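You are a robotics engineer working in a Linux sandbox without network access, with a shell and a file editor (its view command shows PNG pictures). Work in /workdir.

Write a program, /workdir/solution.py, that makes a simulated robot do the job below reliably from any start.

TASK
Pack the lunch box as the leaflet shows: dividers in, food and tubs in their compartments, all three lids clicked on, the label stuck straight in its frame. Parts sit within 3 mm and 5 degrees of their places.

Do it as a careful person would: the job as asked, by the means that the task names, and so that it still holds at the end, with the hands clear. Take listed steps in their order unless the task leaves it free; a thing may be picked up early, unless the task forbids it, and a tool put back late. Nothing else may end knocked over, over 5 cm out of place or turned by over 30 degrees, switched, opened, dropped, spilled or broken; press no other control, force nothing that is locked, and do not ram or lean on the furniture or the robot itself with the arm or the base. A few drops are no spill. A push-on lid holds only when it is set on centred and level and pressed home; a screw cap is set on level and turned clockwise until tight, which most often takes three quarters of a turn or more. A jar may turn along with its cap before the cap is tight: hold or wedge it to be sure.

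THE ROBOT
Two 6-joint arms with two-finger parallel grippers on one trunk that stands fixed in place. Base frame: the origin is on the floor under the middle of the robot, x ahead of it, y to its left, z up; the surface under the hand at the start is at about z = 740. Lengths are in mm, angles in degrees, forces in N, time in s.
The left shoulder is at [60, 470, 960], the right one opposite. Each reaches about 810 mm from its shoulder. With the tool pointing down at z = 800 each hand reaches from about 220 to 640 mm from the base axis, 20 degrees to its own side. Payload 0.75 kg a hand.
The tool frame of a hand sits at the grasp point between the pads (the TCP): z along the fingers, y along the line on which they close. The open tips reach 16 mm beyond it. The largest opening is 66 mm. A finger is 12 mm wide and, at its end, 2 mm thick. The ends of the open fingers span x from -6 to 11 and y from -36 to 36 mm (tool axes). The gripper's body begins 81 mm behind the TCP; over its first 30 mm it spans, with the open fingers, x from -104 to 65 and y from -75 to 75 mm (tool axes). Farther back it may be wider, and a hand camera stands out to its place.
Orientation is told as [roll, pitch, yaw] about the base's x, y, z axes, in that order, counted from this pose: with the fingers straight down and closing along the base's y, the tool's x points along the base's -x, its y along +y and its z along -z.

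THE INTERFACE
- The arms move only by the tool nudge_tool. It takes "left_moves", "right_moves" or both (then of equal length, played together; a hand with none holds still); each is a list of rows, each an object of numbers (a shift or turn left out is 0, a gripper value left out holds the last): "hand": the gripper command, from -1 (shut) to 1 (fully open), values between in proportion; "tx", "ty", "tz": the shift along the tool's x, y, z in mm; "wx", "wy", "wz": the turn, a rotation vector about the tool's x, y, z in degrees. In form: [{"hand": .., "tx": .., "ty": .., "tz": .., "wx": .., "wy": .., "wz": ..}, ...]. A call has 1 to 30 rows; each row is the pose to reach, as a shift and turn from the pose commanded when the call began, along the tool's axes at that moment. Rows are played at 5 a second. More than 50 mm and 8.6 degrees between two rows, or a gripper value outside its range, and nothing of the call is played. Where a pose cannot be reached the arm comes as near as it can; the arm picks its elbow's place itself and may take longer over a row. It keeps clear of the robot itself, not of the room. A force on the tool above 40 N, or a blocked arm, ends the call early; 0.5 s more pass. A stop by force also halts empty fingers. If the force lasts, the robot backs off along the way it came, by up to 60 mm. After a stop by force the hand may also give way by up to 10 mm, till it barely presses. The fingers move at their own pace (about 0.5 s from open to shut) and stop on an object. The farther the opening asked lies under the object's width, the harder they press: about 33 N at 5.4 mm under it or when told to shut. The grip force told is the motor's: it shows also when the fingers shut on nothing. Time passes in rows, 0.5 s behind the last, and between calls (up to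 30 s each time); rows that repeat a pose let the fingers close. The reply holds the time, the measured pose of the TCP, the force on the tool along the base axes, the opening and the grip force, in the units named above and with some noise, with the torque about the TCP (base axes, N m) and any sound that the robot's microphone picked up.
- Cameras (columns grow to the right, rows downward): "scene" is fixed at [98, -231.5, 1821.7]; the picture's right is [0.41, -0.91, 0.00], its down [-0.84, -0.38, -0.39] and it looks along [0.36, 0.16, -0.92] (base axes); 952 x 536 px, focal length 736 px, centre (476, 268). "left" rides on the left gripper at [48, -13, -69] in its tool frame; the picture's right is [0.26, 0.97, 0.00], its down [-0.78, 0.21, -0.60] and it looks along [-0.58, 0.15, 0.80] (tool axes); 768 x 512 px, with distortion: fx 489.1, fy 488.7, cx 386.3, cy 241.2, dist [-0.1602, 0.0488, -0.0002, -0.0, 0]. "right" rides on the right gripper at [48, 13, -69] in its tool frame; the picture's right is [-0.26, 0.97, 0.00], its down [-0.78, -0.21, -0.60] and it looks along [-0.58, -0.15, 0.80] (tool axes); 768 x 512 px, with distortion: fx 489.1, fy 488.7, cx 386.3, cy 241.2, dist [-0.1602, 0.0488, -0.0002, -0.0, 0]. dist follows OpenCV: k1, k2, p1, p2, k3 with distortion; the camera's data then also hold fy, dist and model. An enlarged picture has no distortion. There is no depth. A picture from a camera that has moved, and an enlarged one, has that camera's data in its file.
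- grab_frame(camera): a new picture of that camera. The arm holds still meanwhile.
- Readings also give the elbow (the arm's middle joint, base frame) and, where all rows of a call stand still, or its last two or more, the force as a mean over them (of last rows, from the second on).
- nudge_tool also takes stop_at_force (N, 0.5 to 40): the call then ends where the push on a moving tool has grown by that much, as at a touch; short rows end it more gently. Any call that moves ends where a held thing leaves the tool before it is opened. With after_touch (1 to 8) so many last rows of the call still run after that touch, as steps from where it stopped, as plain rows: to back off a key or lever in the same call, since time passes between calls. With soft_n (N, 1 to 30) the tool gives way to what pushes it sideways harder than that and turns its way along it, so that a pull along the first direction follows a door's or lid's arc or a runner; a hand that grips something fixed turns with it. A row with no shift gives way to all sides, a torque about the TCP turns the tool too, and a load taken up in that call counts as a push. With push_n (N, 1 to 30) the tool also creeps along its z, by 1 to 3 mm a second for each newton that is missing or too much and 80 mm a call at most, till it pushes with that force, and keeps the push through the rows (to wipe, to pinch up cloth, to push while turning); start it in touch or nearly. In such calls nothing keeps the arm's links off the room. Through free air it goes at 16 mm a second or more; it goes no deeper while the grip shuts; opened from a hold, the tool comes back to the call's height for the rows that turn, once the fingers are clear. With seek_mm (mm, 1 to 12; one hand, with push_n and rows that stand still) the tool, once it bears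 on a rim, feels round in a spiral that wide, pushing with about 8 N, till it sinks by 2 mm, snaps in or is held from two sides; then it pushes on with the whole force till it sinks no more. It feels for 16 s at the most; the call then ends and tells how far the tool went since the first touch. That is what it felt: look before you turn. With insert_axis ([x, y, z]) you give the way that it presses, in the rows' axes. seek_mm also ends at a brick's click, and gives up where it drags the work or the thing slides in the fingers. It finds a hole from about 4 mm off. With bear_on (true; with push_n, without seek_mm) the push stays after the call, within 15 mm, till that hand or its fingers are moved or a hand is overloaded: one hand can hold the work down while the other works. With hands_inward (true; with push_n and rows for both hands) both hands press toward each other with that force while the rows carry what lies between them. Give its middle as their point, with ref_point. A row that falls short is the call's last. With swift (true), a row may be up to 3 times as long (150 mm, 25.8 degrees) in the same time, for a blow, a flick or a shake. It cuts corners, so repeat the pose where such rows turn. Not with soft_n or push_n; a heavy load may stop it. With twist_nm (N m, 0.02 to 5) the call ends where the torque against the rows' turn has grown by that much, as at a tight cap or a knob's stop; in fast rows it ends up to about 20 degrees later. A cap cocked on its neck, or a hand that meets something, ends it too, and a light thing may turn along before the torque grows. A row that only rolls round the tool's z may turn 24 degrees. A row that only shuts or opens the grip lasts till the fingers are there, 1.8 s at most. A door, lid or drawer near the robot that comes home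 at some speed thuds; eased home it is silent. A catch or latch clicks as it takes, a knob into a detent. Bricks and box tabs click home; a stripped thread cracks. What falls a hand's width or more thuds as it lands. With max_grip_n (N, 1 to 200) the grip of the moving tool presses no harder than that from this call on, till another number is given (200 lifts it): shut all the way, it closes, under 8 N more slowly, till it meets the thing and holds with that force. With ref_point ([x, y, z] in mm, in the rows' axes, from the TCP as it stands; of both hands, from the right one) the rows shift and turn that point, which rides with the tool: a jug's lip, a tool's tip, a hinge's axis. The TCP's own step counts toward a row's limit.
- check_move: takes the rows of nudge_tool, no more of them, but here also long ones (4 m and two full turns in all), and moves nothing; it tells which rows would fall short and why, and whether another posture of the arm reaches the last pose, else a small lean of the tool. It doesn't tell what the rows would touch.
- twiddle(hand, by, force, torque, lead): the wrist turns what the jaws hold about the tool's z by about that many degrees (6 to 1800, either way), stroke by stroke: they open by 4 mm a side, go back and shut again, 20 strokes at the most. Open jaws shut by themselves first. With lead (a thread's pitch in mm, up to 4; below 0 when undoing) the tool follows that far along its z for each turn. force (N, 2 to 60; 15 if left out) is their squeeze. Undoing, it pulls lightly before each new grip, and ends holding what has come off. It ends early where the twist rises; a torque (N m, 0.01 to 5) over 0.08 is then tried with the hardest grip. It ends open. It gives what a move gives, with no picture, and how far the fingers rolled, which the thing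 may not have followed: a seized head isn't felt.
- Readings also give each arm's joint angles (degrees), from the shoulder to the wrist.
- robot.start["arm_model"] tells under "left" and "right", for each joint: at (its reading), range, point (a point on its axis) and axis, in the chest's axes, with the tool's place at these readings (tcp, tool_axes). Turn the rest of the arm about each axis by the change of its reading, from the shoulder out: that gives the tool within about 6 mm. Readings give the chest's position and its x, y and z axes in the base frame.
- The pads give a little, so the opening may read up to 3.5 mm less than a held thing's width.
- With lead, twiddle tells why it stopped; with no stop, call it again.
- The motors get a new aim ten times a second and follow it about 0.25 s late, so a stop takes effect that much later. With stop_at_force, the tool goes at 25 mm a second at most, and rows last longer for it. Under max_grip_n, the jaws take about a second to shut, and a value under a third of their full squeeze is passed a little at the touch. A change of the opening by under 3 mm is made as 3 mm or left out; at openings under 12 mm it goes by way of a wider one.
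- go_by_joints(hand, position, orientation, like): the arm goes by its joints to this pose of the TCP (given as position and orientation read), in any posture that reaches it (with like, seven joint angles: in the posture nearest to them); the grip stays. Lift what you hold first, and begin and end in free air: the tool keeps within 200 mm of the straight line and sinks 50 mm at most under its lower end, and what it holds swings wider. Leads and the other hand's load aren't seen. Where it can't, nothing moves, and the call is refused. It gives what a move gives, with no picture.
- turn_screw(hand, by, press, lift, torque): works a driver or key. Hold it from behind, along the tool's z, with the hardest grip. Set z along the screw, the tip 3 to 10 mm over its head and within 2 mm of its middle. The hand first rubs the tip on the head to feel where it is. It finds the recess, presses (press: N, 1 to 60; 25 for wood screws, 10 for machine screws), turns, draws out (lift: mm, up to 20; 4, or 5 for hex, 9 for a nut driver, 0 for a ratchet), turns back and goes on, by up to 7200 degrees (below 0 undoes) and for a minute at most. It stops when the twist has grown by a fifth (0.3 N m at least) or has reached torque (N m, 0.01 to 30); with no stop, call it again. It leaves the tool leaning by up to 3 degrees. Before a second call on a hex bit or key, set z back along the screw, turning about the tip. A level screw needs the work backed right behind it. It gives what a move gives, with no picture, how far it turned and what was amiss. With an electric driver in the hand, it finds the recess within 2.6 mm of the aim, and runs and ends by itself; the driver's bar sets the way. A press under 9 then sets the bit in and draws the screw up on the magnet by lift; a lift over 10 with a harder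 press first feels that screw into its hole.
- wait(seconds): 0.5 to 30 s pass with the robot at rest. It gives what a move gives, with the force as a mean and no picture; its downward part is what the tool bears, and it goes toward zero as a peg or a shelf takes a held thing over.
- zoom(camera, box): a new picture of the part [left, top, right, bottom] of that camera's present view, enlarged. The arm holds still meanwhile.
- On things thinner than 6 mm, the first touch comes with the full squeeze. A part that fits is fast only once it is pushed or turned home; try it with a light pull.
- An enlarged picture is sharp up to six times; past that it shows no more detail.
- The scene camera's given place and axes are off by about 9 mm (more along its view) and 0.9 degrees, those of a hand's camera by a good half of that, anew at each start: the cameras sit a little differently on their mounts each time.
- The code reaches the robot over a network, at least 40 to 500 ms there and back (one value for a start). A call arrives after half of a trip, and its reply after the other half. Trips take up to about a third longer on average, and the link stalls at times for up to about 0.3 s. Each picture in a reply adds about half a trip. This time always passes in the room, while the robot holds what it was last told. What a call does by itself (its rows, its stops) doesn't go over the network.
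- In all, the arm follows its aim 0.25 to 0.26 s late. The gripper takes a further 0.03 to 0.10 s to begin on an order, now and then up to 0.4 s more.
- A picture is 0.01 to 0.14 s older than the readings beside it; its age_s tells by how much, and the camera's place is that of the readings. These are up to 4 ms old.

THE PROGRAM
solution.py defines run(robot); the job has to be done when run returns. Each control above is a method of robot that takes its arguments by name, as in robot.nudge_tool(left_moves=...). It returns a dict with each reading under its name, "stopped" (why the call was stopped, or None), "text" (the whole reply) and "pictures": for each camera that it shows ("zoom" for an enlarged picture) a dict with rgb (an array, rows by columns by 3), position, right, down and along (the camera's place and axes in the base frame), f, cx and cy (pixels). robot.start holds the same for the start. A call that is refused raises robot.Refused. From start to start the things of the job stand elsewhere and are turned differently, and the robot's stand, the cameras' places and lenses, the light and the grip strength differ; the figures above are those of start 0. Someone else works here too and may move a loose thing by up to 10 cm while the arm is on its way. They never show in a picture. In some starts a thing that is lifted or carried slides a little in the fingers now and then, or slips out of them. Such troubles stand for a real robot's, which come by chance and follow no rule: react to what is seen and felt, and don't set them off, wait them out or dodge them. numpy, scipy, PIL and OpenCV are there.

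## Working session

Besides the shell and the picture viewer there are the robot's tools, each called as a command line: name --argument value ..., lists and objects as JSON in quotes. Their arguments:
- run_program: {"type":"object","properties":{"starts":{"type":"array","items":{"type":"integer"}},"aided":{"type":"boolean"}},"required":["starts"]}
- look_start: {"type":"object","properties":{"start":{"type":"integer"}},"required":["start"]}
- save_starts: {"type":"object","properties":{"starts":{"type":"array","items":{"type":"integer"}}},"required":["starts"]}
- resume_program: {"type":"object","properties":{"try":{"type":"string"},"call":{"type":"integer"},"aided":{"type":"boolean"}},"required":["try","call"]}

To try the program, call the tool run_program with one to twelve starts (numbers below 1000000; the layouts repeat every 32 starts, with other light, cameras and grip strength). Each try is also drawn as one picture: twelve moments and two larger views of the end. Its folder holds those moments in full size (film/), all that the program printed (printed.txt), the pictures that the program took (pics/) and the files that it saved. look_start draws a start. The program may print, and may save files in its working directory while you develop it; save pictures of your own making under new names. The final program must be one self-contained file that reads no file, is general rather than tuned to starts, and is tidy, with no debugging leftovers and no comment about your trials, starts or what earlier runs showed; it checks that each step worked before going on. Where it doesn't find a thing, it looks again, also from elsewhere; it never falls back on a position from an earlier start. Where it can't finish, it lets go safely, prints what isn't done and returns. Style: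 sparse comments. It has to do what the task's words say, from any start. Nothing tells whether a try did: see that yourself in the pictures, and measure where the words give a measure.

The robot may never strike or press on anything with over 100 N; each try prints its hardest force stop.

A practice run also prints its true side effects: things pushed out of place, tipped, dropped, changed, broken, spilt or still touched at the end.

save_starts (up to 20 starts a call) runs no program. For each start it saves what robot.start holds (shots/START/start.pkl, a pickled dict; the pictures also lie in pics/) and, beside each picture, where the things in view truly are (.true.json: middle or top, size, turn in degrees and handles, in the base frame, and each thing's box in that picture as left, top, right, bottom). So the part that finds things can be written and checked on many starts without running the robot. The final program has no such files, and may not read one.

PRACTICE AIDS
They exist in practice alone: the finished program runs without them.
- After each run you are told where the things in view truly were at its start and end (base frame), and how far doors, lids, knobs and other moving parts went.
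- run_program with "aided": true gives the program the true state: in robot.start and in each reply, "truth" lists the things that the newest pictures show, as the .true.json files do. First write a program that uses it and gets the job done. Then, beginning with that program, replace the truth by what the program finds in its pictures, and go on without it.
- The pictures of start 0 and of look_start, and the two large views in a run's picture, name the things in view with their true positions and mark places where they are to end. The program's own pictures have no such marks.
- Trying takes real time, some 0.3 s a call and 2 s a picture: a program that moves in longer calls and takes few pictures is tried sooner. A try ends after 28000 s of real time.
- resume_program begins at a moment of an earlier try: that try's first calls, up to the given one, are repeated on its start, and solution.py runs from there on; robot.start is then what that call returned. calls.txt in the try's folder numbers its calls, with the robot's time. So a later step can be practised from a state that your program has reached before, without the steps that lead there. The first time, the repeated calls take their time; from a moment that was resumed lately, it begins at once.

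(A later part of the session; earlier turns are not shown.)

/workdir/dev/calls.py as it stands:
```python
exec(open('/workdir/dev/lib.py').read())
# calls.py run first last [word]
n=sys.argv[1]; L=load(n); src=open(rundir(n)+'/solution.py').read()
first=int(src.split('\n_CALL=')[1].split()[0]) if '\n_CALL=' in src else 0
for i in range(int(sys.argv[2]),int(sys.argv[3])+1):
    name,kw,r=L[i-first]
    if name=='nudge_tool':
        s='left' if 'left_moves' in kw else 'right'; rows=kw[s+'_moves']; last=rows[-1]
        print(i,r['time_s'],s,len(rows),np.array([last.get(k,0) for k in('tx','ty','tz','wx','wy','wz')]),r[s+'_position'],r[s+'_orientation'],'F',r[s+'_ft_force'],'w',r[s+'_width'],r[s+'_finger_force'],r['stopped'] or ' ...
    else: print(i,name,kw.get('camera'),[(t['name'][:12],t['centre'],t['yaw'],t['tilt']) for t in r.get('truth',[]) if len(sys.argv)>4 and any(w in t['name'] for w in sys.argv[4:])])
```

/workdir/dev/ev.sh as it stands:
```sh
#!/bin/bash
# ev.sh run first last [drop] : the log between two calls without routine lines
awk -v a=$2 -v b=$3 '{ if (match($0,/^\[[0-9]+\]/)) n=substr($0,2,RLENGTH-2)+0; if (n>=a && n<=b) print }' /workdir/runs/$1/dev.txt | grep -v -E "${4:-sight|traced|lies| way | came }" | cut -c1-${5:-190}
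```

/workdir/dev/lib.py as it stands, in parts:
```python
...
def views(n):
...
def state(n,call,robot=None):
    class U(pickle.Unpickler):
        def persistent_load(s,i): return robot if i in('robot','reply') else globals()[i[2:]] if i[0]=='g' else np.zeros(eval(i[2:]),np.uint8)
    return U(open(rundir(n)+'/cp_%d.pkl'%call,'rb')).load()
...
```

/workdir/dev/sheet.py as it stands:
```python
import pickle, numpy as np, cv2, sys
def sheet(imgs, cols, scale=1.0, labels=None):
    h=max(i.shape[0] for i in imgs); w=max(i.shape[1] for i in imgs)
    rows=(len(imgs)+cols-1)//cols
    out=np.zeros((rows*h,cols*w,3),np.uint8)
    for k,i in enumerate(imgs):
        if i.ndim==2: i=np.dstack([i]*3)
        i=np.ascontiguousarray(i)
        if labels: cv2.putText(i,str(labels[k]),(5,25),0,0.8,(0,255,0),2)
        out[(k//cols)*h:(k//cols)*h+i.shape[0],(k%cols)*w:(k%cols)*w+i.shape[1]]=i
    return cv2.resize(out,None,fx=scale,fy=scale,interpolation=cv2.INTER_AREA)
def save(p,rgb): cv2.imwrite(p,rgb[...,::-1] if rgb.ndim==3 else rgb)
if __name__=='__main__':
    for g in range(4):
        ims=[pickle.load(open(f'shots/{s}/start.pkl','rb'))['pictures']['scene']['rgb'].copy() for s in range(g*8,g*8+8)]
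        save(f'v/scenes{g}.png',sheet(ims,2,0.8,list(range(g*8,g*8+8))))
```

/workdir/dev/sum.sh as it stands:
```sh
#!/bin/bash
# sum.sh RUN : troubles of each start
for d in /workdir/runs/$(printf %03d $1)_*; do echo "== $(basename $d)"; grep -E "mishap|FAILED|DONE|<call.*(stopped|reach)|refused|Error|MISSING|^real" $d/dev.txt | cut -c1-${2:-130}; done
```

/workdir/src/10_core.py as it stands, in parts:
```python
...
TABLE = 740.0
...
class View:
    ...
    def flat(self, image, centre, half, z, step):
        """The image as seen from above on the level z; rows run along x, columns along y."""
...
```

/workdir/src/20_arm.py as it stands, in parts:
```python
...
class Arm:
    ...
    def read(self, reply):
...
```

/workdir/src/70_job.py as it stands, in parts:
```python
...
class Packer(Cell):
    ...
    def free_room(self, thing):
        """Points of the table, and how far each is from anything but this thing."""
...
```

run_program --starts '[28,17,37,12,23,29,5,6,15,20,1,9]' --aided true

```text
start 28: the program ran to its end; ended at 1341 s after 714 calls; force stops 0; side effects: none; picture: runs/043_start28/film.png
truly, at the start (base frame, mm): cream lunch box middle [445.0, -180.0, 765.0], turned -94.0 degrees; long divider middle [658.0, -179.0, 766.0], turned -79.0 degrees; short divider middle [589.0, -192.0, 766.0], turned -79.0 degrees; short divider middle [624.0, -185.0, 766.0], turned -79.0 degrees; small croquette middle [420.0, 229.0, 759.0], turned -88.0 degrees; glazed rib middle [423.0, 129.0, 758.0], turned -88.0 degrees; rice roll slice middle [425.0, 34.0, 755.0], turned -88.0 degrees; rice roll slice middle [349.0, 32.0, 755.0], turned -88.0 degrees; chicken bite middle [342.0, 231.0, 758.0], turned -88.0 degrees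; chicken bite middle [344.0, 164.0, 758.0], turned -88.0 degrees; chicken bite middle [346.0, 97.0, 758.0], turned -88.0 degrees; radish tub middle [533.0, 138.0, 755.0], turned 92.0 degrees; sauce tub middle [540.0, 289.0, 755.0], turned -85.0 degrees; lunch box label middle [592.0, -438.0, 815.0], turned -124.0 degrees; round tub lid middle [665.0, 98.0, 745.0], turned 118.0 degrees; round tub lid middle [606.0, 199.0, 745.0], turned 85.0 degrees
truly, at the end (base frame, mm): cream lunch box middle [437.0, -181.0, 765.0], turned -95.0 degrees; long divider middle [437.0, -181.0, 764.0], turned -95.0 degrees; short divider middle [434.0, -221.0, 764.0], turned -4.0 degrees; short divider middle [441.0, -140.0, 764.0], turned -5.0 degrees; small croquette middle [486.0, -104.0, 759.0], turned -95.0 degrees; glazed rib middle [480.0, -184.0, 758.0], turned -95.0 degrees; rice roll slice middle [379.0, -95.0, 755.0], turned -138.0 degrees; rice roll slice middle [420.0, -98.0, 755.0], turned -92.0 degrees; chicken bite middle [494.0, -245.0, 758.0], turned 178.0 degrees; chicken bite middle [454.0, -263.0, 758.0], turned -137.0 degrees; chicken bite middle [490.0, -285.0, 758.0], turned -122.0 degrees; radish tub middle [395.0, -177.0, 759.0], turned 40.0 degrees; sauce tub middle [387.0, -258.0, 759.0], turned -146.0 degrees; lunch box label middle [437.0, -181.0, 793.0], turned -94.0 degrees; round tub lid middle [395.0, -177.0, 773.0], turned 98.0 degrees; round tub lid middle [387.0, -258.0, 773.0], turned 6.0 degrees

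start 17: the program ran to its end; ended at 1669 s after 716 calls; force stops 0; side effects: none; picture: runs/043_start17/film.png
truly, at the start (base frame, mm): cream lunch box middle [382.0, -129.0, 765.0], turned -91.0 degrees; long divider middle [598.0, -148.0, 766.0], turned -81.0 degrees; short divider middle [529.0, -158.0, 766.0], turned -81.0 degrees; short divider middle [563.0, -153.0, 766.0], turned -81.0 degrees; small croquette middle [340.0, 263.0, 759.0], turned -87.0 degrees; glazed rib middle [345.0, 164.0, 758.0], turned -87.0 degrees; rice roll slice middle [350.0, 69.0, 755.0], turned -87.0 degrees; rice roll slice middle [274.0, 65.0, 755.0], turned -87.0 degrees; chicken bite middle [262.0, 264.0, 758.0], turned -87.0 degrees; chicken bite middle [266.0, 197.0, 758.0], turned -87.0 degrees; chicken bite middle [269.0, 130.0, 758.0], turned -87.0 degrees; radish tub middle [529.0, 55.0, 755.0], turned -131.0 degrees; sauce tub middle [459.0, 216.0, 755.0], turned 56.0 degrees; lunch box label middle [506.0, -368.0, 815.0], turned -100.0 degrees; round tub lid middle [621.0, 29.0, 745.0], turned -6.0 degrees; round tub lid middle [694.0, 167.0, 745.0], turned 11.0 degrees
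truly, at the end (base frame, mm): cream lunch box middle [372.0, -126.0, 765.0], turned -92.0 degrees; long divider middle [372.0, -126.0, 764.0], turned -92.0 degrees; short divider middle [371.0, -167.0, 764.0], turned -2.0 degrees; short divider middle [374.0, -85.0, 764.0], turned -2.0 degrees; small croquette middle [418.0, -48.0, 759.0], turned -94.0 degrees; glazed rib middle [414.0, -126.0, 758.0], turned -91.0 degrees; rice roll slice middle [351.0, -47.0, 755.0], turned -83.0 degrees; rice roll slice middle [311.0, -44.0, 755.0], turned -88.0 degrees; chicken bite middle [431.0, -189.0, 758.0], turned 165.0 degrees; chicken bite middle [394.0, -206.0, 758.0], turned -135.0 degrees; chicken bite middle [430.0, -228.0, 758.0], turned 152.0 degrees; radish tub middle [329.0, -125.0, 759.0], turned 108.0 degrees; sauce tub middle [325.0, -204.0, 759.0], turned -22.0 degrees; lunch box label middle [373.0, -126.0, 793.0], turned -92.0 degrees; round tub lid middle [325.0, -204.0, 773.0], turned 22.0 degrees; round tub lid middle [329.0, -125.0, 773.0], turned -51.0 degrees

start 37: the program ran to its end; ended at 1416 s after 654 calls; force stops 0; side effects: none; picture: runs/043_start37/film.png
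truly, at the start (base frame, mm): cream lunch box middle [299.0, -238.0, 765.0], turned -85.0 degrees; long divider middle [514.0, -206.0, 766.0], turned -102.0 degrees; short divider middle [446.0, -192.0, 766.0], turned -102.0 degrees; short divider middle [480.0, -199.0, 766.0], turned -102.0 degrees; small croquette middle [339.0, 209.0, 759.0], turned -84.0 degrees; glazed rib middle [349.0, 109.0, 758.0], turned -84.0 degrees; rice roll slice middle [358.0, 14.0, 755.0], turned -84.0 degrees; rice roll slice middle [282.0, 7.0, 755.0], turned -84.0 degrees; chicken bite middle [261.0, 205.0, 758.0], turned -84.0 degrees; chicken bite middle [267.0, 139.0, 758.0], turned -84.0 degrees; chicken bite middle [274.0, 72.0, 758.0], turned -84.0 degrees; radish tub middle [622.0, 123.0, 755.0], turned 12.0 degrees; sauce tub middle [474.0, 216.0, 755.0], turned -62.0 degrees; lunch box label middle [508.0, -510.0, 815.0], turned -89.0 degrees; round tub lid middle [488.0, 2.0, 745.0], turned -18.0 degrees; round tub lid middle [518.0, 116.0, 745.0], turned -173.0 degrees
truly, at the end (base frame, mm): cream lunch box middle [302.0, -237.0, 765.0], turned -85.0 degrees; long divider middle [302.0, -237.0, 764.0], turned -85.0 degrees; short divider middle [305.0, -277.0, 764.0], turned -175.0 degrees; short divider middle [299.0, -196.0, 764.0], turned -175.0 degrees; small croquette middle [338.0, -153.0, 759.0], turned -84.0 degrees; glazed rib middle [345.0, -232.0, 758.0], turned -84.0 degrees; rice roll slice middle [272.0, -159.0, 755.0], turned -95.0 degrees; rice roll slice middle [233.0, -165.0, 755.0], turned -58.0 degrees; chicken bite middle [369.0, -291.0, 758.0], turned -73.0 degrees; chicken bite middle [371.0, -332.0, 758.0], turned -153.0 degrees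; chicken bite middle [333.0, -314.0, 758.0], turned -123.0 degrees; radish tub middle [260.0, -242.0, 759.0], turned -12.0 degrees; sauce tub middle [265.0, -322.0, 759.0], turned -100.0 degrees; lunch box label middle [302.0, -238.0, 793.0], turned -85.0 degrees; round tub lid middle [260.0, -242.0, 773.0], turned -162.0 degrees; round tub lid middle [265.0, -322.0, 773.0], turned 131.0 degrees

start 12: the program ran to its end; ended at 1364 s after 744 calls; force stops 0; side effects: none; picture: runs/043_start12/film.png
truly, at the start (base frame, mm): cream lunch box middle [342.0, -215.0, 765.0], turned -88.0 degrees; long divider middle [560.0, -216.0, 766.0], turned -87.0 degrees; short divider middle [490.0, -220.0, 766.0], turned -87.0 degrees; short divider middle [525.0, -218.0, 766.0], turned -87.0 degrees; small croquette middle [323.0, 202.0, 759.0], turned -94.0 degrees; glazed rib middle [316.0, 102.0, 758.0], turned -94.0 degrees; rice roll slice middle [308.0, 7.0, 755.0], turned -94.0 degrees; rice roll slice middle [233.0, 13.0, 755.0], turned -94.0 degrees; chicken bite middle [246.0, 212.0, 758.0], turned -94.0 degrees; chicken bite middle [241.0, 145.0, 758.0], turned -94.0 degrees; chicken bite middle [236.0, 79.0, 758.0], turned -94.0 degrees; radish tub middle [448.0, -43.0, 755.0], turned -2.0 degrees; sauce tub middle [530.0, -7.0, 755.0], turned 124.0 degrees; lunch box label middle [450.0, -484.0, 815.0], turned -121.0 degrees; round tub lid middle [551.0, 159.0, 745.0], turned -109.0 degrees; round tub lid middle [455.0, 97.0, 745.0], turned 156.0 degrees
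truly, at the end (base frame, mm): cream lunch box middle [343.0, -213.0, 765.0], turned -88.0 degrees; long divider middle [343.0, -213.0, 764.0], turned -88.0 degrees; short divider middle [345.0, -253.0, 764.0], turned -178.0 degrees; short divider middle [341.0, -172.0, 764.0], turned -178.0 degrees; small croquette middle [382.0, -131.0, 759.0], turned -87.0 degrees; glazed rib middle [386.0, -209.0, 758.0], turned -87.0 degrees; rice roll slice middle [317.0, -132.0, 755.0], turned -108.0 degrees; rice roll slice middle [276.0, -136.0, 755.0], turned -98.0 degrees; chicken bite middle [406.0, -272.0, 758.0], turned -107.0 degrees; chicken bite middle [409.0, -310.0, 758.0], turned -92.0 degrees; chicken bite middle [372.0, -292.0, 758.0], turned 103.0 degrees; radish tub middle [298.0, -215.0, 759.0], turned 15.0 degrees; sauce tub middle [303.0, -294.0, 759.0], turned 97.0 degrees; lunch box label middle [342.0, -213.0, 793.0], turned -88.0 degrees; round tub lid middle [303.0, -294.0, 773.0], turned -136.0 degrees; round tub lid middle [298.0, -215.0, 773.0], turned 129.0 degrees

start 23: the program ran to its end; ended at 1402 s after 692 calls; force stops 0; side effects: none; picture: runs/043_start23/film.png
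truly, at the start (base frame, mm): cream lunch box middle [323.0, -86.0, 765.0], turned -79.0 degrees; long divider middle [556.0, -166.0, 766.0], turned -87.0 degrees; short divider middle [486.0, -170.0, 766.0], turned -87.0 degrees; short divider middle [521.0, -168.0, 766.0], turned -87.0 degrees; small croquette middle [291.0, 359.0, 759.0], turned -86.0 degrees; glazed rib middle [299.0, 259.0, 758.0], turned -86.0 degrees; rice roll slice middle [306.0, 164.0, 755.0], turned -86.0 degrees; rice roll slice middle [230.0, 159.0, 755.0], turned -86.0 degrees; chicken bite middle [213.0, 357.0, 758.0], turned -86.0 degrees; chicken bite middle [218.0, 291.0, 758.0], turned -86.0 degrees; chicken bite middle [223.0, 224.0, 758.0], turned -86.0 degrees; radish tub middle [412.0, 329.0, 755.0], turned 105.0 degrees; sauce tub middle [569.0, -2.0, 755.0], turned 174.0 degrees; lunch box label middle [475.0, -410.0, 815.0], turned -94.0 degrees; round tub lid middle [623.0, 235.0, 745.0], turned -161.0 degrees; round tub lid middle [434.0, 185.0, 745.0], turned -85.0 degrees
truly, at the end (base frame, mm): cream lunch box middle [317.0, -91.0, 765.0], turned -80.0 degrees; long divider middle [317.0, -91.0, 764.0], turned -80.0 degrees; short divider middle [325.0, -130.0, 764.0], turned -170.0 degrees; short divider middle [310.0, -50.0, 764.0], turned -170.0 degrees; small croquette middle [345.0, -4.0, 759.0], turned -80.0 degrees; glazed rib middle [358.0, -83.0, 758.0], turned -80.0 degrees; rice roll slice middle [279.0, -16.0, 755.0], turned -89.0 degrees; rice roll slice middle [241.0, -25.0, 755.0], turned -71.0 degrees; chicken bite middle [355.0, -165.0, 758.0], turned 150.0 degrees; chicken bite middle [387.0, -139.0, 758.0], turned -76.0 degrees; chicken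 bite middle [395.0, -177.0, 758.0], turned -76.0 degrees; radish tub middle [273.0, -98.0, 759.0], turned 72.0 degrees; sauce tub middle [289.0, -176.0, 759.0], turned 170.0 degrees; lunch box label middle [316.0, -90.0, 793.0], turned -80.0 degrees; round tub lid middle [273.0, -98.0, 773.0], turned -175.0 degrees; round tub lid middle [289.0, -176.0, 773.0], turned -113.0 degrees

start 29: the program ran to its end; ended at 994 s after 463 calls; force stops 0; side effects: lb sauce is still touched; picture: runs/043_start29/film.png
truly, at the start (base frame, mm): cream lunch box middle [358.0, -126.0, 765.0], turned -90.0 degrees; long divider middle [599.0, -224.0, 766.0], turned -85.0 degrees; short divider middle [529.0, -230.0, 766.0], turned -85.0 degrees; short divider middle [564.0, -227.0, 766.0], turned -85.0 degrees; small croquette middle [353.0, 287.0, 759.0], turned -88.0 degrees; glazed rib middle [356.0, 187.0, 758.0], turned -88.0 degrees; rice roll slice middle [359.0, 92.0, 755.0], turned -88.0 degrees; rice roll slice middle [283.0, 89.0, 755.0], turned -88.0 degrees; chicken bite middle [275.0, 289.0, 758.0], turned -88.0 degrees; chicken bite middle [277.0, 222.0, 758.0], turned -88.0 degrees; chicken bite middle [279.0, 155.0, 758.0], turned -88.0 degrees; radish tub middle [545.0, 1.0, 755.0], turned 113.0 degrees; sauce tub middle [708.0, 229.0, 755.0], turned 126.0 degrees; lunch box label middle [561.0, -462.0, 815.0], turned -66.0 degrees; round tub lid middle [616.0, 262.0, 745.0], turned 107.0 degrees; round tub lid middle [483.0, 132.0, 745.0], turned 56.0 degrees
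truly, at the end (base frame, mm): cream lunch box middle [351.0, -126.0, 765.0], turned -90.0 degrees; long divider middle [351.0, -126.0, 764.0], turned -90.0 degrees; short divider middle [352.0, -166.0, 764.0], turned 0.0 degrees; short divider middle [352.0, -85.0, 764.0], turned 0.0 degrees; small croquette middle [393.0, -47.0, 759.0], turned -90.0 degrees; glazed rib middle [394.0, -127.0, 758.0], turned -90.0 degrees; rice roll slice middle [328.0, -45.0, 755.0], turned -99.0 degrees; rice roll slice middle [288.0, -47.0, 755.0], turned -88.0 degrees; chicken bite middle [412.0, -188.0, 758.0], turned -103.0 degrees; chicken bite middle [375.0, -206.0, 758.0], turned -107.0 degrees; chicken bite middle [414.0, -224.0, 758.0], turned 166.0 degrees; radish tub middle [309.0, -125.0, 759.0], turned 128.0 degrees; sauce tub middle [708.0, 229.0, 755.0], turned 126.0 degrees; lunch box label middle [561.0, -462.0, 815.0], turned -66.0 degrees; round tub lid middle [616.0, 262.0, 745.0], turned 107.0 degrees; round tub lid middle [483.0, 132.0, 745.0], turned 56.0 degrees

start 5: the program ran to its end; ended at 1174 s after 606 calls; force stops 0; side effects: none; picture: runs/043_start5/film.png
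truly, at the start (base frame, mm): cream lunch box middle [299.0, -238.0, 765.0], turned -85.0 degrees; long divider middle [514.0, -206.0, 766.0], turned -102.0 degrees; short divider middle [446.0, -192.0, 766.0], turned -102.0 degrees; short divider middle [480.0, -199.0, 766.0], turned -102.0 degrees; small croquette middle [339.0, 209.0, 759.0], turned -84.0 degrees; glazed rib middle [349.0, 109.0, 758.0], turned -84.0 degrees; rice roll slice middle [358.0, 14.0, 755.0], turned -84.0 degrees; rice roll slice middle [282.0, 7.0, 755.0], turned -84.0 degrees; chicken bite middle [261.0, 205.0, 758.0], turned -84.0 degrees; chicken bite middle [267.0, 139.0, 758.0], turned -84.0 degrees; chicken bite middle [274.0, 72.0, 758.0], turned -84.0 degrees; radish tub middle [622.0, 123.0, 755.0], turned 12.0 degrees; sauce tub middle [474.0, 216.0, 755.0], turned -62.0 degrees; lunch box label middle [508.0, -510.0, 815.0], turned -89.0 degrees; round tub lid middle [488.0, 2.0, 745.0], turned -18.0 degrees; round tub lid middle [518.0, 116.0, 745.0], turned -173.0 degrees
truly, at the end (base frame, mm): cream lunch box middle [298.0, -235.0, 765.0], turned -86.0 degrees; long divider middle [299.0, -235.0, 764.0], turned -86.0 degrees; short divider middle [302.0, -276.0, 764.0], turned -176.0 degrees; short divider middle [295.0, -195.0, 764.0], turned -175.0 degrees; small croquette middle [335.0, -153.0, 759.0], turned -85.0 degrees; glazed rib middle [341.0, -230.0, 758.0], turned -85.0 degrees; rice roll slice middle [268.0, -156.0, 755.0], turned -94.0 degrees; rice roll slice middle [230.0, -161.0, 755.0], turned -60.0 degrees; chicken bite middle [365.0, -291.0, 758.0], turned -44.0 degrees; chicken bite middle [330.0, -313.0, 758.0], turned -168.0 degrees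; chicken bite middle [366.0, -330.0, 758.0], turned -139.0 degrees; radish tub middle [255.0, -239.0, 759.0], turned -12.0 degrees; sauce tub middle [262.0, -318.0, 759.0], turned -101.0 degrees; lunch box label middle [298.0, -237.0, 793.0], turned -85.0 degrees; round tub lid middle [255.0, -239.0, 773.0], turned 48.0 degrees; round tub lid middle [262.0, -318.0, 773.0], turned -166.0 degrees

start 6: the program ran to its end; ended at 1213 s after 674 calls; force stops 0; side effects: none; picture: runs/043_start6/film.png
truly, at the start (base frame, mm): cream lunch box middle [335.0, -204.0, 765.0], turned 92.0 degrees; long divider middle [559.0, -287.0, 766.0], turned -92.0 degrees; short divider middle [489.0, -284.0, 766.0], turned -92.0 degrees; short divider middle [524.0, -285.0, 766.0], turned -92.0 degrees; small croquette middle [359.0, 223.0, 759.0], turned -90.0 degrees; glazed rib middle [359.0, 124.0, 758.0], turned -90.0 degrees; rice roll slice middle [358.0, 28.0, 755.0], turned -90.0 degrees; rice roll slice middle [282.0, 29.0, 755.0], turned -90.0 degrees; chicken bite middle [281.0, 228.0, 758.0], turned -90.0 degrees; chicken bite middle [281.0, 161.0, 758.0], turned -90.0 degrees; chicken bite middle [281.0, 94.0, 758.0], turned -90.0 degrees; radish tub middle [652.0, 77.0, 755.0], turned 30.0 degrees; sauce tub middle [536.0, 20.0, 755.0], turned -64.0 degrees; lunch box label middle [467.0, -554.0, 815.0], turned -95.0 degrees; round tub lid middle [494.0, 148.0, 745.0], turned -21.0 degrees; round tub lid middle [586.0, 206.0, 745.0], turned 152.0 degrees
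truly, at the end (base frame, mm): cream lunch box middle [336.0, -206.0, 765.0], turned 93.0 degrees; long divider middle [336.0, -206.0, 764.0], turned -87.0 degrees; short divider middle [337.0, -246.0, 764.0], turned -177.0 degrees; short divider middle [334.0, -166.0, 764.0], turned -177.0 degrees; small croquette middle [375.0, -123.0, 759.0], turned -88.0 degrees; glazed rib middle [378.0, -203.0, 758.0], turned -87.0 degrees; rice roll slice middle [308.0, -126.0, 755.0], turned -88.0 degrees; rice roll slice middle [268.0, -129.0, 755.0], turned -96.0 degrees; chicken bite middle [403.0, -301.0, 758.0], turned -103.0 degrees; chicken bite middle [365.0, -286.0, 758.0], turned 74.0 degrees; chicken bite middle [401.0, -264.0, 758.0], turned -133.0 degrees; radish tub middle [294.0, -207.0, 759.0], turned 17.0 degrees; sauce tub middle [294.0, -288.0, 759.0], turned -34.0 degrees; lunch box label middle [336.0, -207.0, 793.0], turned -87.0 degrees; round tub lid middle [294.0, -207.0, 773.0], turned -33.0 degrees; round tub lid middle [294.0, -288.0, 773.0], turned -175.0 degrees

start 15: the program ran to its end; ended at 1517 s after 735 calls; force stops 0; side effects: none; picture: runs/043_start15/film.png
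truly, at the start (base frame, mm): cream lunch box middle [357.0, -255.0, 765.0], turned -91.0 degrees; long divider middle [606.0, -163.0, 766.0], turned -91.0 degrees; short divider middle [536.0, -162.0, 766.0], turned -91.0 degrees; short divider middle [571.0, -162.0, 766.0], turned -91.0 degrees; small croquette middle [356.0, 163.0, 759.0], turned -94.0 degrees; glazed rib middle [350.0, 63.0, 758.0], turned -94.0 degrees; rice roll slice middle [343.0, -32.0, 755.0], turned -94.0 degrees; rice roll slice middle [268.0, -27.0, 755.0], turned -94.0 degrees; chicken bite middle [279.0, 172.0, 758.0], turned -94.0 degrees; chicken bite middle [274.0, 105.0, 758.0], turned -94.0 degrees; chicken bite middle [270.0, 38.0, 758.0], turned -94.0 degrees; radish tub middle [547.0, 33.0, 755.0], turned 60.0 degrees; sauce tub middle [580.0, 139.0, 755.0], turned 75.0 degrees; lunch box label middle [531.0, -526.0, 815.0], turned -59.0 degrees; round tub lid middle [510.0, 233.0, 745.0], turned -168.0 degrees; round tub lid middle [486.0, 123.0, 745.0], turned 178.0 degrees
truly, at the end (base frame, mm): cream lunch box middle [359.0, -242.0, 765.0], turned -91.0 degrees; long divider middle [360.0, -242.0, 764.0], turned -91.0 degrees; short divider middle [359.0, -283.0, 764.0], turned 179.0 degrees; short divider middle [360.0, -202.0, 764.0], turned -1.0 degrees; small croquette middle [403.0, -164.0, 759.0], turned -89.0 degrees; glazed rib middle [403.0, -243.0, 758.0], turned -90.0 degrees; rice roll slice middle [336.0, -162.0, 755.0], turned -112.0 degrees; rice roll slice middle [296.0, -162.0, 755.0], turned -113.0 degrees; chicken bite middle [420.0, -304.0, 758.0], turned -124.0 degrees; chicken bite middle [383.0, -324.0, 758.0], turned -141.0 degrees;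 chicken bite middle [421.0, -343.0, 758.0], turned 149.0 degrees; radish tub middle [316.0, -245.0, 759.0], turned 44.0 degrees; sauce tub middle [315.0, -324.0, 759.0], turned 46.0 degrees; lunch box label middle [358.0, -243.0, 794.0], turned -91.0 degrees; round tub lid middle [315.0, -324.0, 773.0], turned 147.0 degrees; round tub lid middle [316.0, -245.0, 773.0], turned 148.0 degrees

start 20: the program ran to its end; ended at 318 s after 133 calls; force stops 0; side effects: none; picture: runs/043_start20/film.png
truly, at the start (base frame, mm): cream lunch box middle [344.0, -178.0, 765.0], turned -100.0 degrees; long divider middle [591.0, -179.0, 766.0], turned -82.0 degrees; short divider middle [521.0, -189.0, 766.0], turned -82.0 degrees; short divider middle [556.0, -184.0, 766.0], turned -82.0 degrees; small croquette middle [355.0, 248.0, 759.0], turned -82.0 degrees; glazed rib middle [369.0, 149.0, 758.0], turned -82.0 degrees; rice roll slice middle [382.0, 55.0, 755.0], turned -82.0 degrees; rice roll slice middle [307.0, 44.0, 755.0], turned -82.0 degrees; chicken bite middle [277.0, 242.0, 758.0], turned -82.0 degrees; chicken bite middle [287.0, 175.0, 758.0], turned -82.0 degrees; chicken bite middle [296.0, 109.0, 758.0], turned -82.0 degrees; radish tub middle [510.0, -39.0, 755.0], turned 23.0 degrees; sauce tub middle [555.0, 74.0, 755.0], turned -92.0 degrees; lunch box label middle [505.0, -399.0, 815.0], turned -82.0 degrees; round tub lid middle [660.0, 151.0, 745.0], turned -148.0 degrees; round tub lid middle [493.0, 201.0, 745.0], turned -170.0 degrees
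truly, at the end (base frame, mm): cream lunch box middle [341.0, -171.0, 765.0], turned -100.0 degrees; long divider middle [341.0, -171.0, 764.0], turned -100.0 degrees; short divider middle [334.0, -211.0, 764.0], turned -10.0 degrees; short divider middle [348.0, -131.0, 764.0], turned -10.0 degrees; small croquette middle [355.0, 248.0, 759.0], turned -82.0 degrees; glazed rib middle [369.0, 149.0, 758.0], turned -82.0 degrees; rice roll slice middle [382.0, 55.0, 755.0], turned -82.0 degrees; rice roll slice middle [307.0, 44.0, 755.0], turned -82.0 degrees; chicken bite middle [277.0, 242.0, 758.0], turned -82.0 degrees; chicken bite middle [287.0, 175.0, 758.0], turned -82.0 degrees; chicken bite middle [296.0, 109.0, 758.0], turned -82.0 degrees; radish tub middle [510.0, -39.0, 755.0], turned 23.0 degrees; sauce tub middle [555.0, 74.0, 755.0], turned -92.0 degrees; lunch box label middle [505.0, -399.0, 815.0], turned -82.0 degrees; round tub lid middle [660.0, 151.0, 745.0], turned -148.0 degrees; round tub lid middle [493.0, 201.0, 745.0], turned -170.0 degrees

start 1: the program ran to its end; ended at 402 s after 178 calls; force stops 0; side effects: none; picture: runs/043_start1/film.png
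truly, at the start (base frame, mm): cream lunch box middle [331.0, -161.0, 765.0], turned -104.0 degrees; long divider middle [563.0, -192.0, 766.0], turned -79.0 degrees; short divider middle [494.0, -206.0, 766.0], turned -79.0 degrees; short divider middle [529.0, -199.0, 766.0], turned -79.0 degrees; small croquette middle [302.0, 250.0, 759.0], turned -90.0 degrees; glazed rib middle [303.0, 150.0, 758.0], turned -90.0 degrees; rice roll slice middle [304.0, 54.0, 755.0], turned -90.0 degrees; rice roll slice middle [228.0, 54.0, 755.0], turned -90.0 degrees; chicken bite middle [225.0, 253.0, 758.0], turned -90.0 degrees; chicken bite middle [225.0, 186.0, 758.0], turned -90.0 degrees; chicken bite middle [225.0, 119.0, 758.0], turned -90.0 degrees; radish tub middle [399.0, 78.0, 755.0], turned 167.0 degrees; sauce tub middle [495.0, 86.0, 755.0], turned -13.0 degrees; lunch box label middle [494.0, -418.0, 815.0], turned -94.0 degrees; round tub lid middle [534.0, -22.0, 745.0], turned 98.0 degrees; round tub lid middle [498.0, 228.0, 745.0], turned -130.0 degrees
truly, at the end (base frame, mm): cream lunch box middle [334.0, -159.0, 765.0], turned -104.0 degrees; long divider middle [334.0, -159.0, 764.0], turned -104.0 degrees; short divider middle [325.0, -198.0, 764.0], turned -14.0 degrees; short divider middle [344.0, -119.0, 764.0], turned -15.0 degrees; small croquette middle [396.0, 22.0, 755.0], turned -1.0 degrees; glazed rib middle [303.0, 150.0, 758.0], turned -90.0 degrees; rice roll slice middle [304.0, 54.0, 755.0], turned -90.0 degrees; rice roll slice middle [228.0, 54.0, 755.0], turned -90.0 degrees; chicken bite middle [225.0, 253.0, 758.0], turned -90.0 degrees; chicken bite middle [225.0, 186.0, 758.0], turned -90.0 degrees; chicken bite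 middle [225.0, 119.0, 758.0], turned -90.0 degrees; radish tub middle [399.0, 78.0, 755.0], turned 167.0 degrees; sauce tub middle [495.0, 86.0, 755.0], turned -13.0 degrees; lunch box label middle [494.0, -418.0, 815.0], turned -94.0 degrees; round tub lid middle [534.0, -22.0, 745.0], turned 98.0 degrees; round tub lid middle [498.0, 228.0, 745.0], turned -130.0 degrees

start 9: the program ran to its end; ended at 1454 s after 730 calls; force stops 0; side effects: none; picture: runs/043_start9/film.png
truly, at the start (base frame, mm): cream lunch box middle [376.0, -109.0, 765.0], turned 82.0 degrees; long divider middle [612.0, -193.0, 766.0], turned -82.0 degrees; short divider middle [543.0, -202.0, 766.0], turned -82.0 degrees; short divider middle [577.0, -198.0, 766.0], turned -82.0 degrees; small croquette middle [389.0, 312.0, 759.0], turned -98.0 degrees; glazed rib middle [376.0, 213.0, 758.0], turned -98.0 degrees; rice roll slice middle [363.0, 119.0, 755.0], turned -98.0 degrees; rice roll slice middle [288.0, 129.0, 755.0], turned -98.0 degrees; chicken bite middle [312.0, 327.0, 758.0], turned -98.0 degrees; chicken bite middle [303.0, 261.0, 758.0], turned -98.0 degrees; chicken bite middle [294.0, 194.0, 758.0], turned -98.0 degrees; radish tub middle [542.0, 82.0, 755.0], turned 137.0 degrees; sauce tub middle [555.0, 186.0, 755.0], turned -140.0 degrees; lunch box label middle [554.0, -478.0, 815.0], turned -62.0 degrees; round tub lid middle [567.0, 301.0, 745.0], turned -81.0 degrees; round tub lid middle [658.0, 197.0, 745.0], turned 54.0 degrees
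truly, at the end (base frame, mm): cream lunch box middle [369.0, -102.0, 765.0], turned 81.0 degrees; long divider middle [369.0, -103.0, 764.0], turned -99.0 degrees; short divider middle [363.0, -143.0, 764.0], turned -9.0 degrees; short divider middle [375.0, -62.0, 764.0], turned -9.0 degrees; small croquette middle [423.0, -30.0, 759.0], turned -98.0 degrees; glazed rib middle [412.0, -108.0, 758.0], turned -99.0 degrees; rice roll slice middle [357.0, -22.0, 755.0], turned -107.0 degrees; rice roll slice middle [319.0, -13.0, 755.0], turned -108.0 degrees; chicken bite middle [420.0, -172.0, 758.0], turned -147.0 degrees; chicken bite middle [414.0, -209.0, 758.0], turned -25.0 degrees; chicken bite middle [381.0, -185.0, 758.0], turned -121.0 degrees; radish tub middle [326.0, -99.0, 759.0], turned 113.0 degrees; sauce tub middle [313.0, -176.0, 759.0], turned 151.0 degrees; lunch box label middle [369.0, -101.0, 793.0], turned -99.0 degrees; round tub lid middle [313.0, -176.0, 773.0], turned -90.0 degrees; round tub lid middle [326.0, -99.0, 773.0], turned 15.0 degrees
```

```bash
cd /workdir; ls runs/043_start9 | grep -v cp_; ls runs/043_start9/film | head -30; bash dev/sum.sh 43 160
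```

```text
calls.txt
dev.txt
film
film.png
log.pkl
pics
printed.txt
solution.py
views.pkl
00_0s.png
01_31s.png
02_84s.png
03_123s.png
04_232s.png
05_323s.png
06_505s.png
07_718s.png
08_886s.png
09_1045s.png
10_1289s.png
11_1454s.png
== 043_start1
[163]    mishap the fingers missed the croquette
[172]    mishap the croquette isn't where it was
FAILED the croquette can't be brought to its place
real 572 s, cpu 65 s, sim 399.1
== 043_start12
[131]    mishap the right hand met something on its way down
[195]    mishap the fingers missed the rib
[207]    mishap the fingers missed the rib
[219]    mishap the fingers missed the rib
[391]    mishap the fingers missed the rice roll
[403]    mishap the fingers missed the rice roll
[436]    mishap the fingers missed the rice roll
DONE
real 1769 s, cpu 119 s, sim 1364.3
== 043_start15
[164]    mishap the fingers missed the croquette
[265]    mishap the fingers missed the chicken bite
[280]    mishap the fingers missed the chicken bite
[294]    mishap the fingers missed the chicken bite
[331]    mishap the fingers missed the chicken bite
[407]    mishap the fingers missed the radish tub
[423]    mishap the fingers missed the radish tub
[466]    mishap the sauce tub isn't where it was
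[677]    mishap the frame isn't where it was
DONE
real 1900 s, cpu 158 s, sim 1516.0
== 043_start17
[172]    mishap the fingers missed the rib
[184]    mishap the fingers missed the rib
[196]    mishap the fingers missed the rib
[208]    mishap the fingers missed the rib
[220]    mishap the fingers missed the rib
[376]    mishap the fingers missed the rice roll
[421]    mishap the right hand met something on its way down
   <refused> go_by_joints it found no way there; nothing moved {'hand': 'right', 'position': [385.74848586116747, -136.26058035420277, 901.143717859946], 'orien
DONE
real 1950 s, cpu 147 s, sim 1668.0
== 043_start20
FAILED the croquette can't be brought to its place
real 463 s, cpu 51 s, sim 316.0
== 043_start23
[192]    mishap the chicken bite isn't where it was
[317]    mishap the fingers missed the rice roll
[328]    mishap the fingers missed the rice roll
[380]    mishap the fingers missed the rice roll
DONE
real 1794 s, cpu 157 s, sim 1401.8
== 043_start28
[147]    mishap the fingers missed the croquette
[210]    mishap the rib isn't where it was
[222]    mishap the fingers missed the rib
[232]    mishap the fingers missed the rib
[378]    mishap the fingers missed the chicken bite
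[515]    mishap the fingers missed the sauce tub
DONE
real 1648 s, cpu 116 s, sim 1340.4
== 043_start29
[186]    mishap the fingers missed the rib
[297]    mishap the fingers missed the chicken bite
[309]    mishap the fingers missed the chicken bite
[405]    mishap the fingers missed the radish tub
[452]    mishap the fingers missed the sauce tub
[463]    mishap the left hand can't reach its place
[463]    mishap the left hand can't reach its place
[463]    mishap the left hand can't reach its place
[463]    mishap the left hand can't reach its place
[463]    mishap the left hand can't reach its place
[463]    mishap the left hand can't reach its place
FAILED the sauce tub doesn't go into its place
real 1323 s, cpu 166 s, sim 993.8
== 043_start37
[160]    mishap the fingers missed the croquette
[175]    mishap the fingers missed the croquette
[186]    mishap the fingers missed the croquette
[197]    mishap the fingers missed the croquette
[384]    mishap the fingers missed the radish tub
[414]    mishap the fingers missed the radish tub
[462]    mishap the fingers missed the sauce tub
DONE
real 1749 s, cpu 133 s, sim 1415.0
== 043_start5
[180]    mishap the fingers missed the rib
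[331]    mishap the fingers missed the rice roll
[361]    mishap the fingers missed the radish tub
DONE
real 1575 s, cpu 134 s, sim 1174.1
== 043_start6
[390]    mishap the radish tub isn't where it was
DONE
real 1596 s, cpu 136 s, sim 1213.1
== 043_start9
[144]    mishap the fingers missed the croquette
[170]    mishap the fingers missed the croquette
[239]    mishap the chicken bite isn't where it was
[362]    mishap the fingers missed the rice roll
[465]    mishap the fingers missed the sauce tub
DONE
real 1968 s, cpu 160 s, sim 1454.0
```

```bash
cd /workdir && grep -h "grip \[" runs/043_start17/dev.txt | cut -c1-100 | head -20; python3 dev/calls.py 043_start17 170 173; bash dev/ev.sh 043_start20 128 140; bash dev/ev.sh 043_start1 135 180 "sight|lies| way | came |lower"; bash dev/ev.sh 043_start29 440 465 "sight|lies| way | came "
```

```text
[74]    grip [ 0.34 -0.34  1.11 -0.12  0.15 -0.06] width 2.1 force 33.6
[99]    grip [ 0.58 -0.16 -0.29  0.11  0.08  0.07] width 1.8 force 33.2
[121]    grip [-0.12 -0.48 -0.38 -0.05  0.16 -0.1 ] width 1.8 force 33.2
[143]    grip [ 0.5  -0.63 -1.14 -0.1   0.23  0.36] width 45.1 force 6.3
[171]    grip [-0.3  -0.92 -0.93 -0.01 -0.03 -0.17] width 43.0 force 0.1
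[183]    grip [-0.17 -0.59 -0.24 -0.06 -0.21 -0.11] width 42.3 force 0.0
[195]    grip [ 0.65 -0.46 -1.75 -0.02 -0.31 -0.35] width 42.0 force 0.1
[207]    grip [-0.49  0.93 -0.85  0.19 -0.16 -0.  ] width 42.7 force 0.1
[219]    grip [ 0.26  0.62 -1.73  0.1  -0.13  0.18] width 42.3 force 0.0
[231]    grip [-0.28 -0.32 -1.57 -0.05  0.22  0.18] width 37.1 force 2.3
[250]    grip [ 0.95 -0.72 -0.15 -0.52 -0.21 -0.02] width 36.8 force 5.7
[272]    grip [-1.08  0.93 -0.42  0.45  0.14 -0.2 ] width 35.3 force 0.1
[289]    grip [ 2.04  1.1  -0.12  0.09 -0.59  0.27] width 30.4 force 3.7
[315]    grip [ 0.78  0.44 -0.5  -0.19 -0.22 -0.2 ] width 32.2 force 2.2
[337]    grip [-0.19 -0.54 -0.71  0.03  0.08 -0.22] width 31.8 force 4.6
[352]    grip [ 1.31 -0.5  -1.61 -0.32 -0.09  0.31] width 33.6 force 4.1
[375]    grip [ 0.22  1.15 -0.76  0.52 -0.33  0.29] width 37.1 force 0.3
[392]    grip [ 0.55 -0.49 -2.    0.1  -0.63  0.61] width 35.3 force 2.1
[431]    grip [-0.54  1.03 -1.19  0.46 -0.04 -0.27] width 36.4 force 3.0
[459]    grip [-1.   -1.19  0.21  0.2   0.   -0.16] width 47.9 force 5.1
170 426.4 left 8 [ 3.14 -3.02 39.56  0.26  0.08  0.71] [346.3, 154.5, 767.6] [2.3, 6.7, -90.0] F [-0.5, -0.8, 3.1] w 53.2 0.1  
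171 427.7 left 1 [-4.36  2.14 -7.24 -0.58 -0.75 -0.08] [346.2, 154.7, 767.4] [2.3, 6.7, -89.9] F [-2.3, 1.3, -1.0] w 43.0 0.1  
172 429.4 left 1 [ 0.18 -0.11  0.22  0.01  0.   -0.1 ] [346.8, 154.5, 767.5] [2.4, 6.6, -90.0] F [1.8, -2.1, -1.4] w 52.5 0.1  
173 436.4 left 30 [ 401.78  -52.12 -253.89    8.     -2.42 -102.84] [283.3, 526.2, 1062.4] [-1.3, 0.4, 12.4] F [4.1, 1.9, 2.5] w 52.5 0.0  
[128]    release [-0.15  2.42  0.09  0.24 -0.28  0.17] [-5.6 -4.1  9.9]
== checkpoint 131 t 316.0
FAILED the croquette can't be brought to its place
Traceback (most recent call last):
  File "solution.py", line 2299, in run
    c.pack(contents)
    ~~~~~~^^^^^^^^^^
  File "solution.py", line 1948, in pack
    self.fetch(thing)
    ~~~~~~~~~~^^^^^^^
  File "solution.py", line 1902, in fetch
    if self.move(thing, aside) or aside and not thing.box:
       ~~~~~~~~~^^^^^^^^^^^^^^
  File "solution.py", line 1860, in move
    raise Failed("the %s can't be brought to its place" % kind.name)
<run_path>.Failed: the croquette can't be brought to its place
real 463 s, cpu 51 s, sim 316.0
== checkpoint 137 t 303.8
[138]       traced croquette [299.46 249.61 744.  ] -89.2 fit 1.00 vis 1.00 like 0.86 [([302.0, 250.0, 759.0], -90.0, 0)]
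[138]       traced rib [300.38 149.86 744.  ] -89.1 fit 0.84 vis 1.00 like 0.89 [([303.0, 150.0, 758.0], -90.0, 0)]
[138]       traced chicken bite [221.8 186.4 744. ] 0.0 fit 1.00 vis 1.00 like 0.93 [([225.0, 186.0, 758.0], -90.0, 0)]
[138]       traced chicken bite [221.42 253.43 744.  ] 0.0 fit 1.00 vis 1.00 like 0.95 [([225.0, 253.0, 758.0], -90.0, 0)]
[139] croquette left relay cost 3.9 lean 6 [420.   8. 740.] [ 40.05  22.79 122.22   7.57  38.44 -52.9 ] [50.07 58.79 50.8   5.49 64.58 49.77]
[142]       traced croquette [299.84 250.44 744.  ] -89.4 fit 0.98 vis 1.00 like 0.82 [([302.0, 250.0, 759.0], -90.0, 0)]
[142]    spot [0.38 0.83 0.  ]
[145]    grip [-0.6   1.12 -1.53  0.34  0.05  0.31] width 44.5 force 6.1
[149]    release [-0.77  0.83  0.94  0.21  0.44  0.21] [-3.   3.1 -2.2]
== checkpoint 152 t 340.5
[153]       traced croquette [419.05   8.36 740.  ] 0.0 fit 0.98 vis 1.00 like 0.94 [([423.0, 8.0, 755.0], 0.0, 0)]
[153]       traced radish tub [396.12  77.51 740.  ] -0.0 fit 1.00 vis 1.00 like 0.95 [([399.0, 78.0, 755.0], 167.0, 0)]
[153]       traced sauce tub [491.71  85.99 740.  ] -0.0 fit 0.99 vis 1.00 like 0.93 [([495.0, 86.0, 755.0], -13.0, 0)]
[154] croquette right boxed cost 13.4 lean 5 [392.16 -91.64 744.  ] [  54.99   63.16   41.07   -4.62   71.61 -122.24] [ 49.99  47.31  72.06  -2.75  63.84 -22.98]
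[158]       traced croquette [420.26   9.2  740.  ] -1.9 fit 1.00 vis 1.00 like 0.84 [([423.0, 8.0, 755.0], 0.0, 0)]
[158]    spot [1.21 0.83 0.  ]
[162]    grip [-0.81 -1.34 -2.49 -0.68  0.41 -0.02] width 49.9 force 0.0
[163]    mishap the fingers missed the croquette
== checkpoint 166 t 373.5
[167]       traced croquette [418.83   7.99 740.  ] -0.0 fit 0.99 vis 1.00 like 0.95 [([423.0, 8.0, 755.0], 0.0, 0)]
[167]       traced radish tub [396.19  77.53 740.  ] -0.0 fit 1.00 vis 1.00 like 0.95 [([399.0, 78.0, 755.0], 167.0, 0)]
[167]       traced sauce tub [491.76  86.04 740.  ] -0.0 fit 1.00 vis 1.00 like 0.94 [([495.0, 86.0, 755.0], -13.0, 0)]
[168] croquette right boxed cost 13.3 lean 5 [392.17 -91.64 744.  ] [  54.99   63.01   41.37   -4.62   71.46 -122.18] [ 49.99  47.31  72.06  -2.75  63.84 -22.99]
[172]    mishap the croquette isn't where it was
== checkpoint 175 t 399.1
[176]       traced croquette [392.53  22.66 740.  ] -0.4 fit 0.98 vis 1.00 like 0.95 [([396.0, 22.0, 755.0], -1.0, 0)]
[177]       traced croquette [392.43  22.42 740.  ] -1.0 fit 0.98 vis 1.00 like 0.93 [([396.0, 22.0, 755.0], -1.0, 0)]
[177]       traced rice roll [300.84  54.83 744.  ] 0.0 fit 1.00 vis 1.00 like 0.50 [([304.0, 54.0, 755.0], -90.0, 0)]
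[177]       traced radish tub [396.15  77.55 740.  ] -0.0 fit 1.00 vis 1.00 like 0.95 [([399.0, 78.0, 755.0], 167.0, 0)]
FAILED the croquette can't be brought to its place
Traceback (most recent call last):
  File "solution.py", line 2299, in run
    c.pack(contents)
    ~~~~~~^^^^^^^^^^
  File "solution.py", line 1948, in pack
    self.fetch(thing)
    ~~~~~~~~~~^^^^^^^
  File "solution.py", line 1902, in fetch
    if self.move(thing, aside) or aside and not thing.box:
       ~~~~~~~~~^^^^^^^^^^^^^^
  File "solution.py", line 1860, in move
    raise Failed("the %s can't be brought to its place" % kind.name)
<run_path>.Failed: the croquette can't be brought to its place
real 572 s, cpu 65 s, sim 399.1
[443]       traced croquette [396.28 -46.38 744.  ] -89.5 fit 0.95 vis 0.82 like 0.87 [([393.0, -47.0, 759.0], -90.0, 0)]
[443]       traced rib [ 396.83 -126.39  744.  ] -89.8 fit 0.92 vis 1.00 like 0.76 [([394.0, -127.0, 758.0], -90.0, 0)]
[443]       traced chicken bite [ 415.28 -187.07  744.  ] 0.0 fit 0.88 vis 0.69 like 0.87 [([412.0, -188.0, 758.0], -103.0, 0)]
[443]       traced chicken bite [ 416.16 -224.61  744.  ] -0.0 fit 0.96 vis 0.78 like 0.90 [([414.0, -224.0, 758.0], 166.0, 0)]
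[443]       traced chicken bite [ 377.65 -206.18  744.  ] 0.0 fit 0.92 vis 0.69 like 0.84 [([375.0, -206.0, 758.0], -107.0, 0)]
[443]       traced rice roll [291.25 -45.97 744.  ] 0.0 fit 1.00 vis 0.60 like 0.81 [([288.0, -47.0, 755.0], -88.0, 0)]
[443]       traced rice roll [331.78 -44.96 744.  ] 0.0 fit 1.00 vis 0.74 like 0.71 [([328.0, -45.0, 755.0], -99.0, 0)]
[443]       traced radish tub [ 311.58 -124.93  744.  ] -0.0 fit 1.00 vis 1.00 like 0.63 [([309.0, -125.0, 759.0], 128.0, 0)]
== checkpoint 443 t 944.8
[444]       traced sauce tub [711.23 227.4  740.  ] -0.0 fit 1.00 vis 1.00 like 0.96 [([708.0, 229.0, 755.0], 126.0, 0)]
[444]       traced [-1.5  -0.75  2.  ] 0.67 of 1.00
[445] sauce tub left relay cost 9.5 lean 35 [558. 154. 740.] [20.39 63.61 46.61 -3.04 36.5  14.32] [31.84 43.07 89.12 -2.97 14.23 12.31]
[448]       traced sauce tub [714.33 227.77 740.  ] -0.0 fit 1.00 vis 1.00 like 0.92 [([708.0, 229.0, 755.0], 126.0, 0)]
[448]    spot [3.1  0.38 0.  ]
[450]       lower [-0.35 -0.92 -1.39 -0.19  0.41  0.01] [-14.8   5.2   2.3]
[451]    grip [ 0.83 -0.6  -0.74  0.01 -0.01 -0.25] width 55.1 force 0.0
[452]    mishap the fingers missed the sauce tub
[455]       traced croquette [396.21 -46.45 744.  ] -89.8 fit 0.92 vis 0.82 like 0.83 [([393.0, -47.0, 759.0], -90.0, 0)]
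[455]       traced rib [ 396.81 -126.4   744.  ] -89.7 fit 0.92 vis 1.00 like 0.75 [([394.0, -127.0, 758.0], -90.0, 0)]
[455]       traced chicken bite [ 415.27 -187.05  744.  ] 0.0 fit 0.87 vis 0.70 like 0.89 [([412.0, -188.0, 758.0], -103.0, 0)]
[455]       traced chicken bite [ 416.16 -224.62  744.  ] -0.0 fit 0.96 vis 0.78 like 0.88 [([414.0, -224.0, 758.0], 166.0, 0)]
[455]       traced chicken bite [ 377.68 -206.18  744.  ] -0.0 fit 0.92 vis 0.69 like 0.82 [([375.0, -206.0, 758.0], -107.0, 0)]
[455]       traced rice roll [291.25 -45.97 744.  ] 0.0 fit 1.00 vis 0.60 like 0.82 [([288.0, -47.0, 755.0], -88.0, 0)]
[455]       traced rice roll [331.78 -44.96 744.  ] 0.0 fit 1.00 vis 0.74 like 0.71 [([328.0, -45.0, 755.0], -99.0, 0)]
[455]       traced radish tub [ 311.58 -124.92  744.  ] -0.0 fit 1.00 vis 1.00 like 0.63 [([309.0, -125.0, 759.0], 128.0, 0)]
== checkpoint 455 t 973.1
[456]       traced sauce tub [711.2  227.35 740.  ] -0.0 fit 0.99 vis 1.00 like 0.96 [([708.0, 229.0, 755.0], 126.0, 0)]
[456]       traced [-1.5 -1.5  2. ] 0.68 of 1.00
[457] sauce tub left relay cost 18.8 lean 30 [234.  12. 740.] None [  59.46   56.59   58.32   24.29   88.47 -135.92]
[460]       traced sauce tub [713.44 227.25 740.01] -0.0 fit 0.99 vis 1.00 like 0.99 [([708.0, 229.0, 755.0], 126.0, 0)]
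[460]    spot [ 2.24 -0.1   0.  ]
[462]       lower [ 0.82  0.5  -0.17  0.15  0.31 -0.06] [-11.7   3.9   2.7]
[463]    grip [ 2.79 -0.84  4.97 -0.05 -0.15 -0.05] width 49.2 force 8.4
[463]    mishap the left hand can't reach its place
[463]    mishap the left hand can't reach its place
[463]    mishap the left hand can't reach its place
[463]    mishap the left hand can't reach its place
[463]    mishap the left hand can't reach its place
[463]    mishap the left hand can't reach its place
FAILED the sauce tub doesn't go into its place
Traceback (most recent call last):
  File "solution.py", line 2299, in run
    c.pack(contents)
    ~~~~~~^^^^^^^^^^
  File "solution.py", line 1948, in pack
    self.fetch(thing)
    ~~~~~~~~~~^^^^^^^
  File "solution.py", line 1902, in fetch
    if self.move(thing, aside) or aside and not thing.box:
       ~~~~~~~~~^^^^^^^^^^^^^^
  File "solution.py", line 1863, in move
    boxed = self.deliver(thing, plan, held, boxed)
  File "solution.py", line 1886, in deliver
    raise Failed("the %s doesn't go into its place" % kind.name)
<run_path>.Failed: the sauce tub doesn't go into its place
real 1323 s, cpu 166 s, sim 993.8
```

```bash
cd /workdir && cat > dev/t_room.py <<'EOF'
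exec(open('/workdir/dev/lib.py').read())
ims=[];labs=[]
for n,cp,call,kind in [a.split(':') for a in sys.argv[1:]]:
    c=state(n,int(cp)); V=views(n); v=V[int(call)]; c.scene=lambda *a:v
    t=[t for t in c.things if t.kind.name.startswith(kind) and not t.box][0]
    grid,room=c.free_room(t); top=v.flat(v.rgb,(400,0),(210,260),TABLE,2.0)[0]
    im=np.clip(top,0,255).astype(np.uint8)
    for lv,col in((1,(255,0,0)),(t.kind.half[1]+7,(255,255,0)),(t.kind.half[0]+30,(0,255,0))):
        im[cv2.morphologyEx(np.uint8(room>lv),cv2.MORPH_GRADIENT,np.ones((2,2)))>0]=col
    ims.append(cv2.resize(im[::-1,::-1].copy(),None,fx=2.5,fy=2.5,interpolation=cv2.INTER_NEAREST)); labs.append(n+' '+call)
save('v/a.png',sheet(ims,2,1,labs))
EOF
tail -5 runs/043_start20/calls.txt | cut -c1-150; python3 dev/t_room.py 043_start20:131:133:croq 043_start1:137:139:croq 043_start29:443:445:sauce 043_start29:455:457:sauce
```

```text
129 311.2 s nudge_tool
130 316.0 s nudge_tool
131 316.3 s zoom
132 317.2 s zoom
133 318.0 s zoom
```

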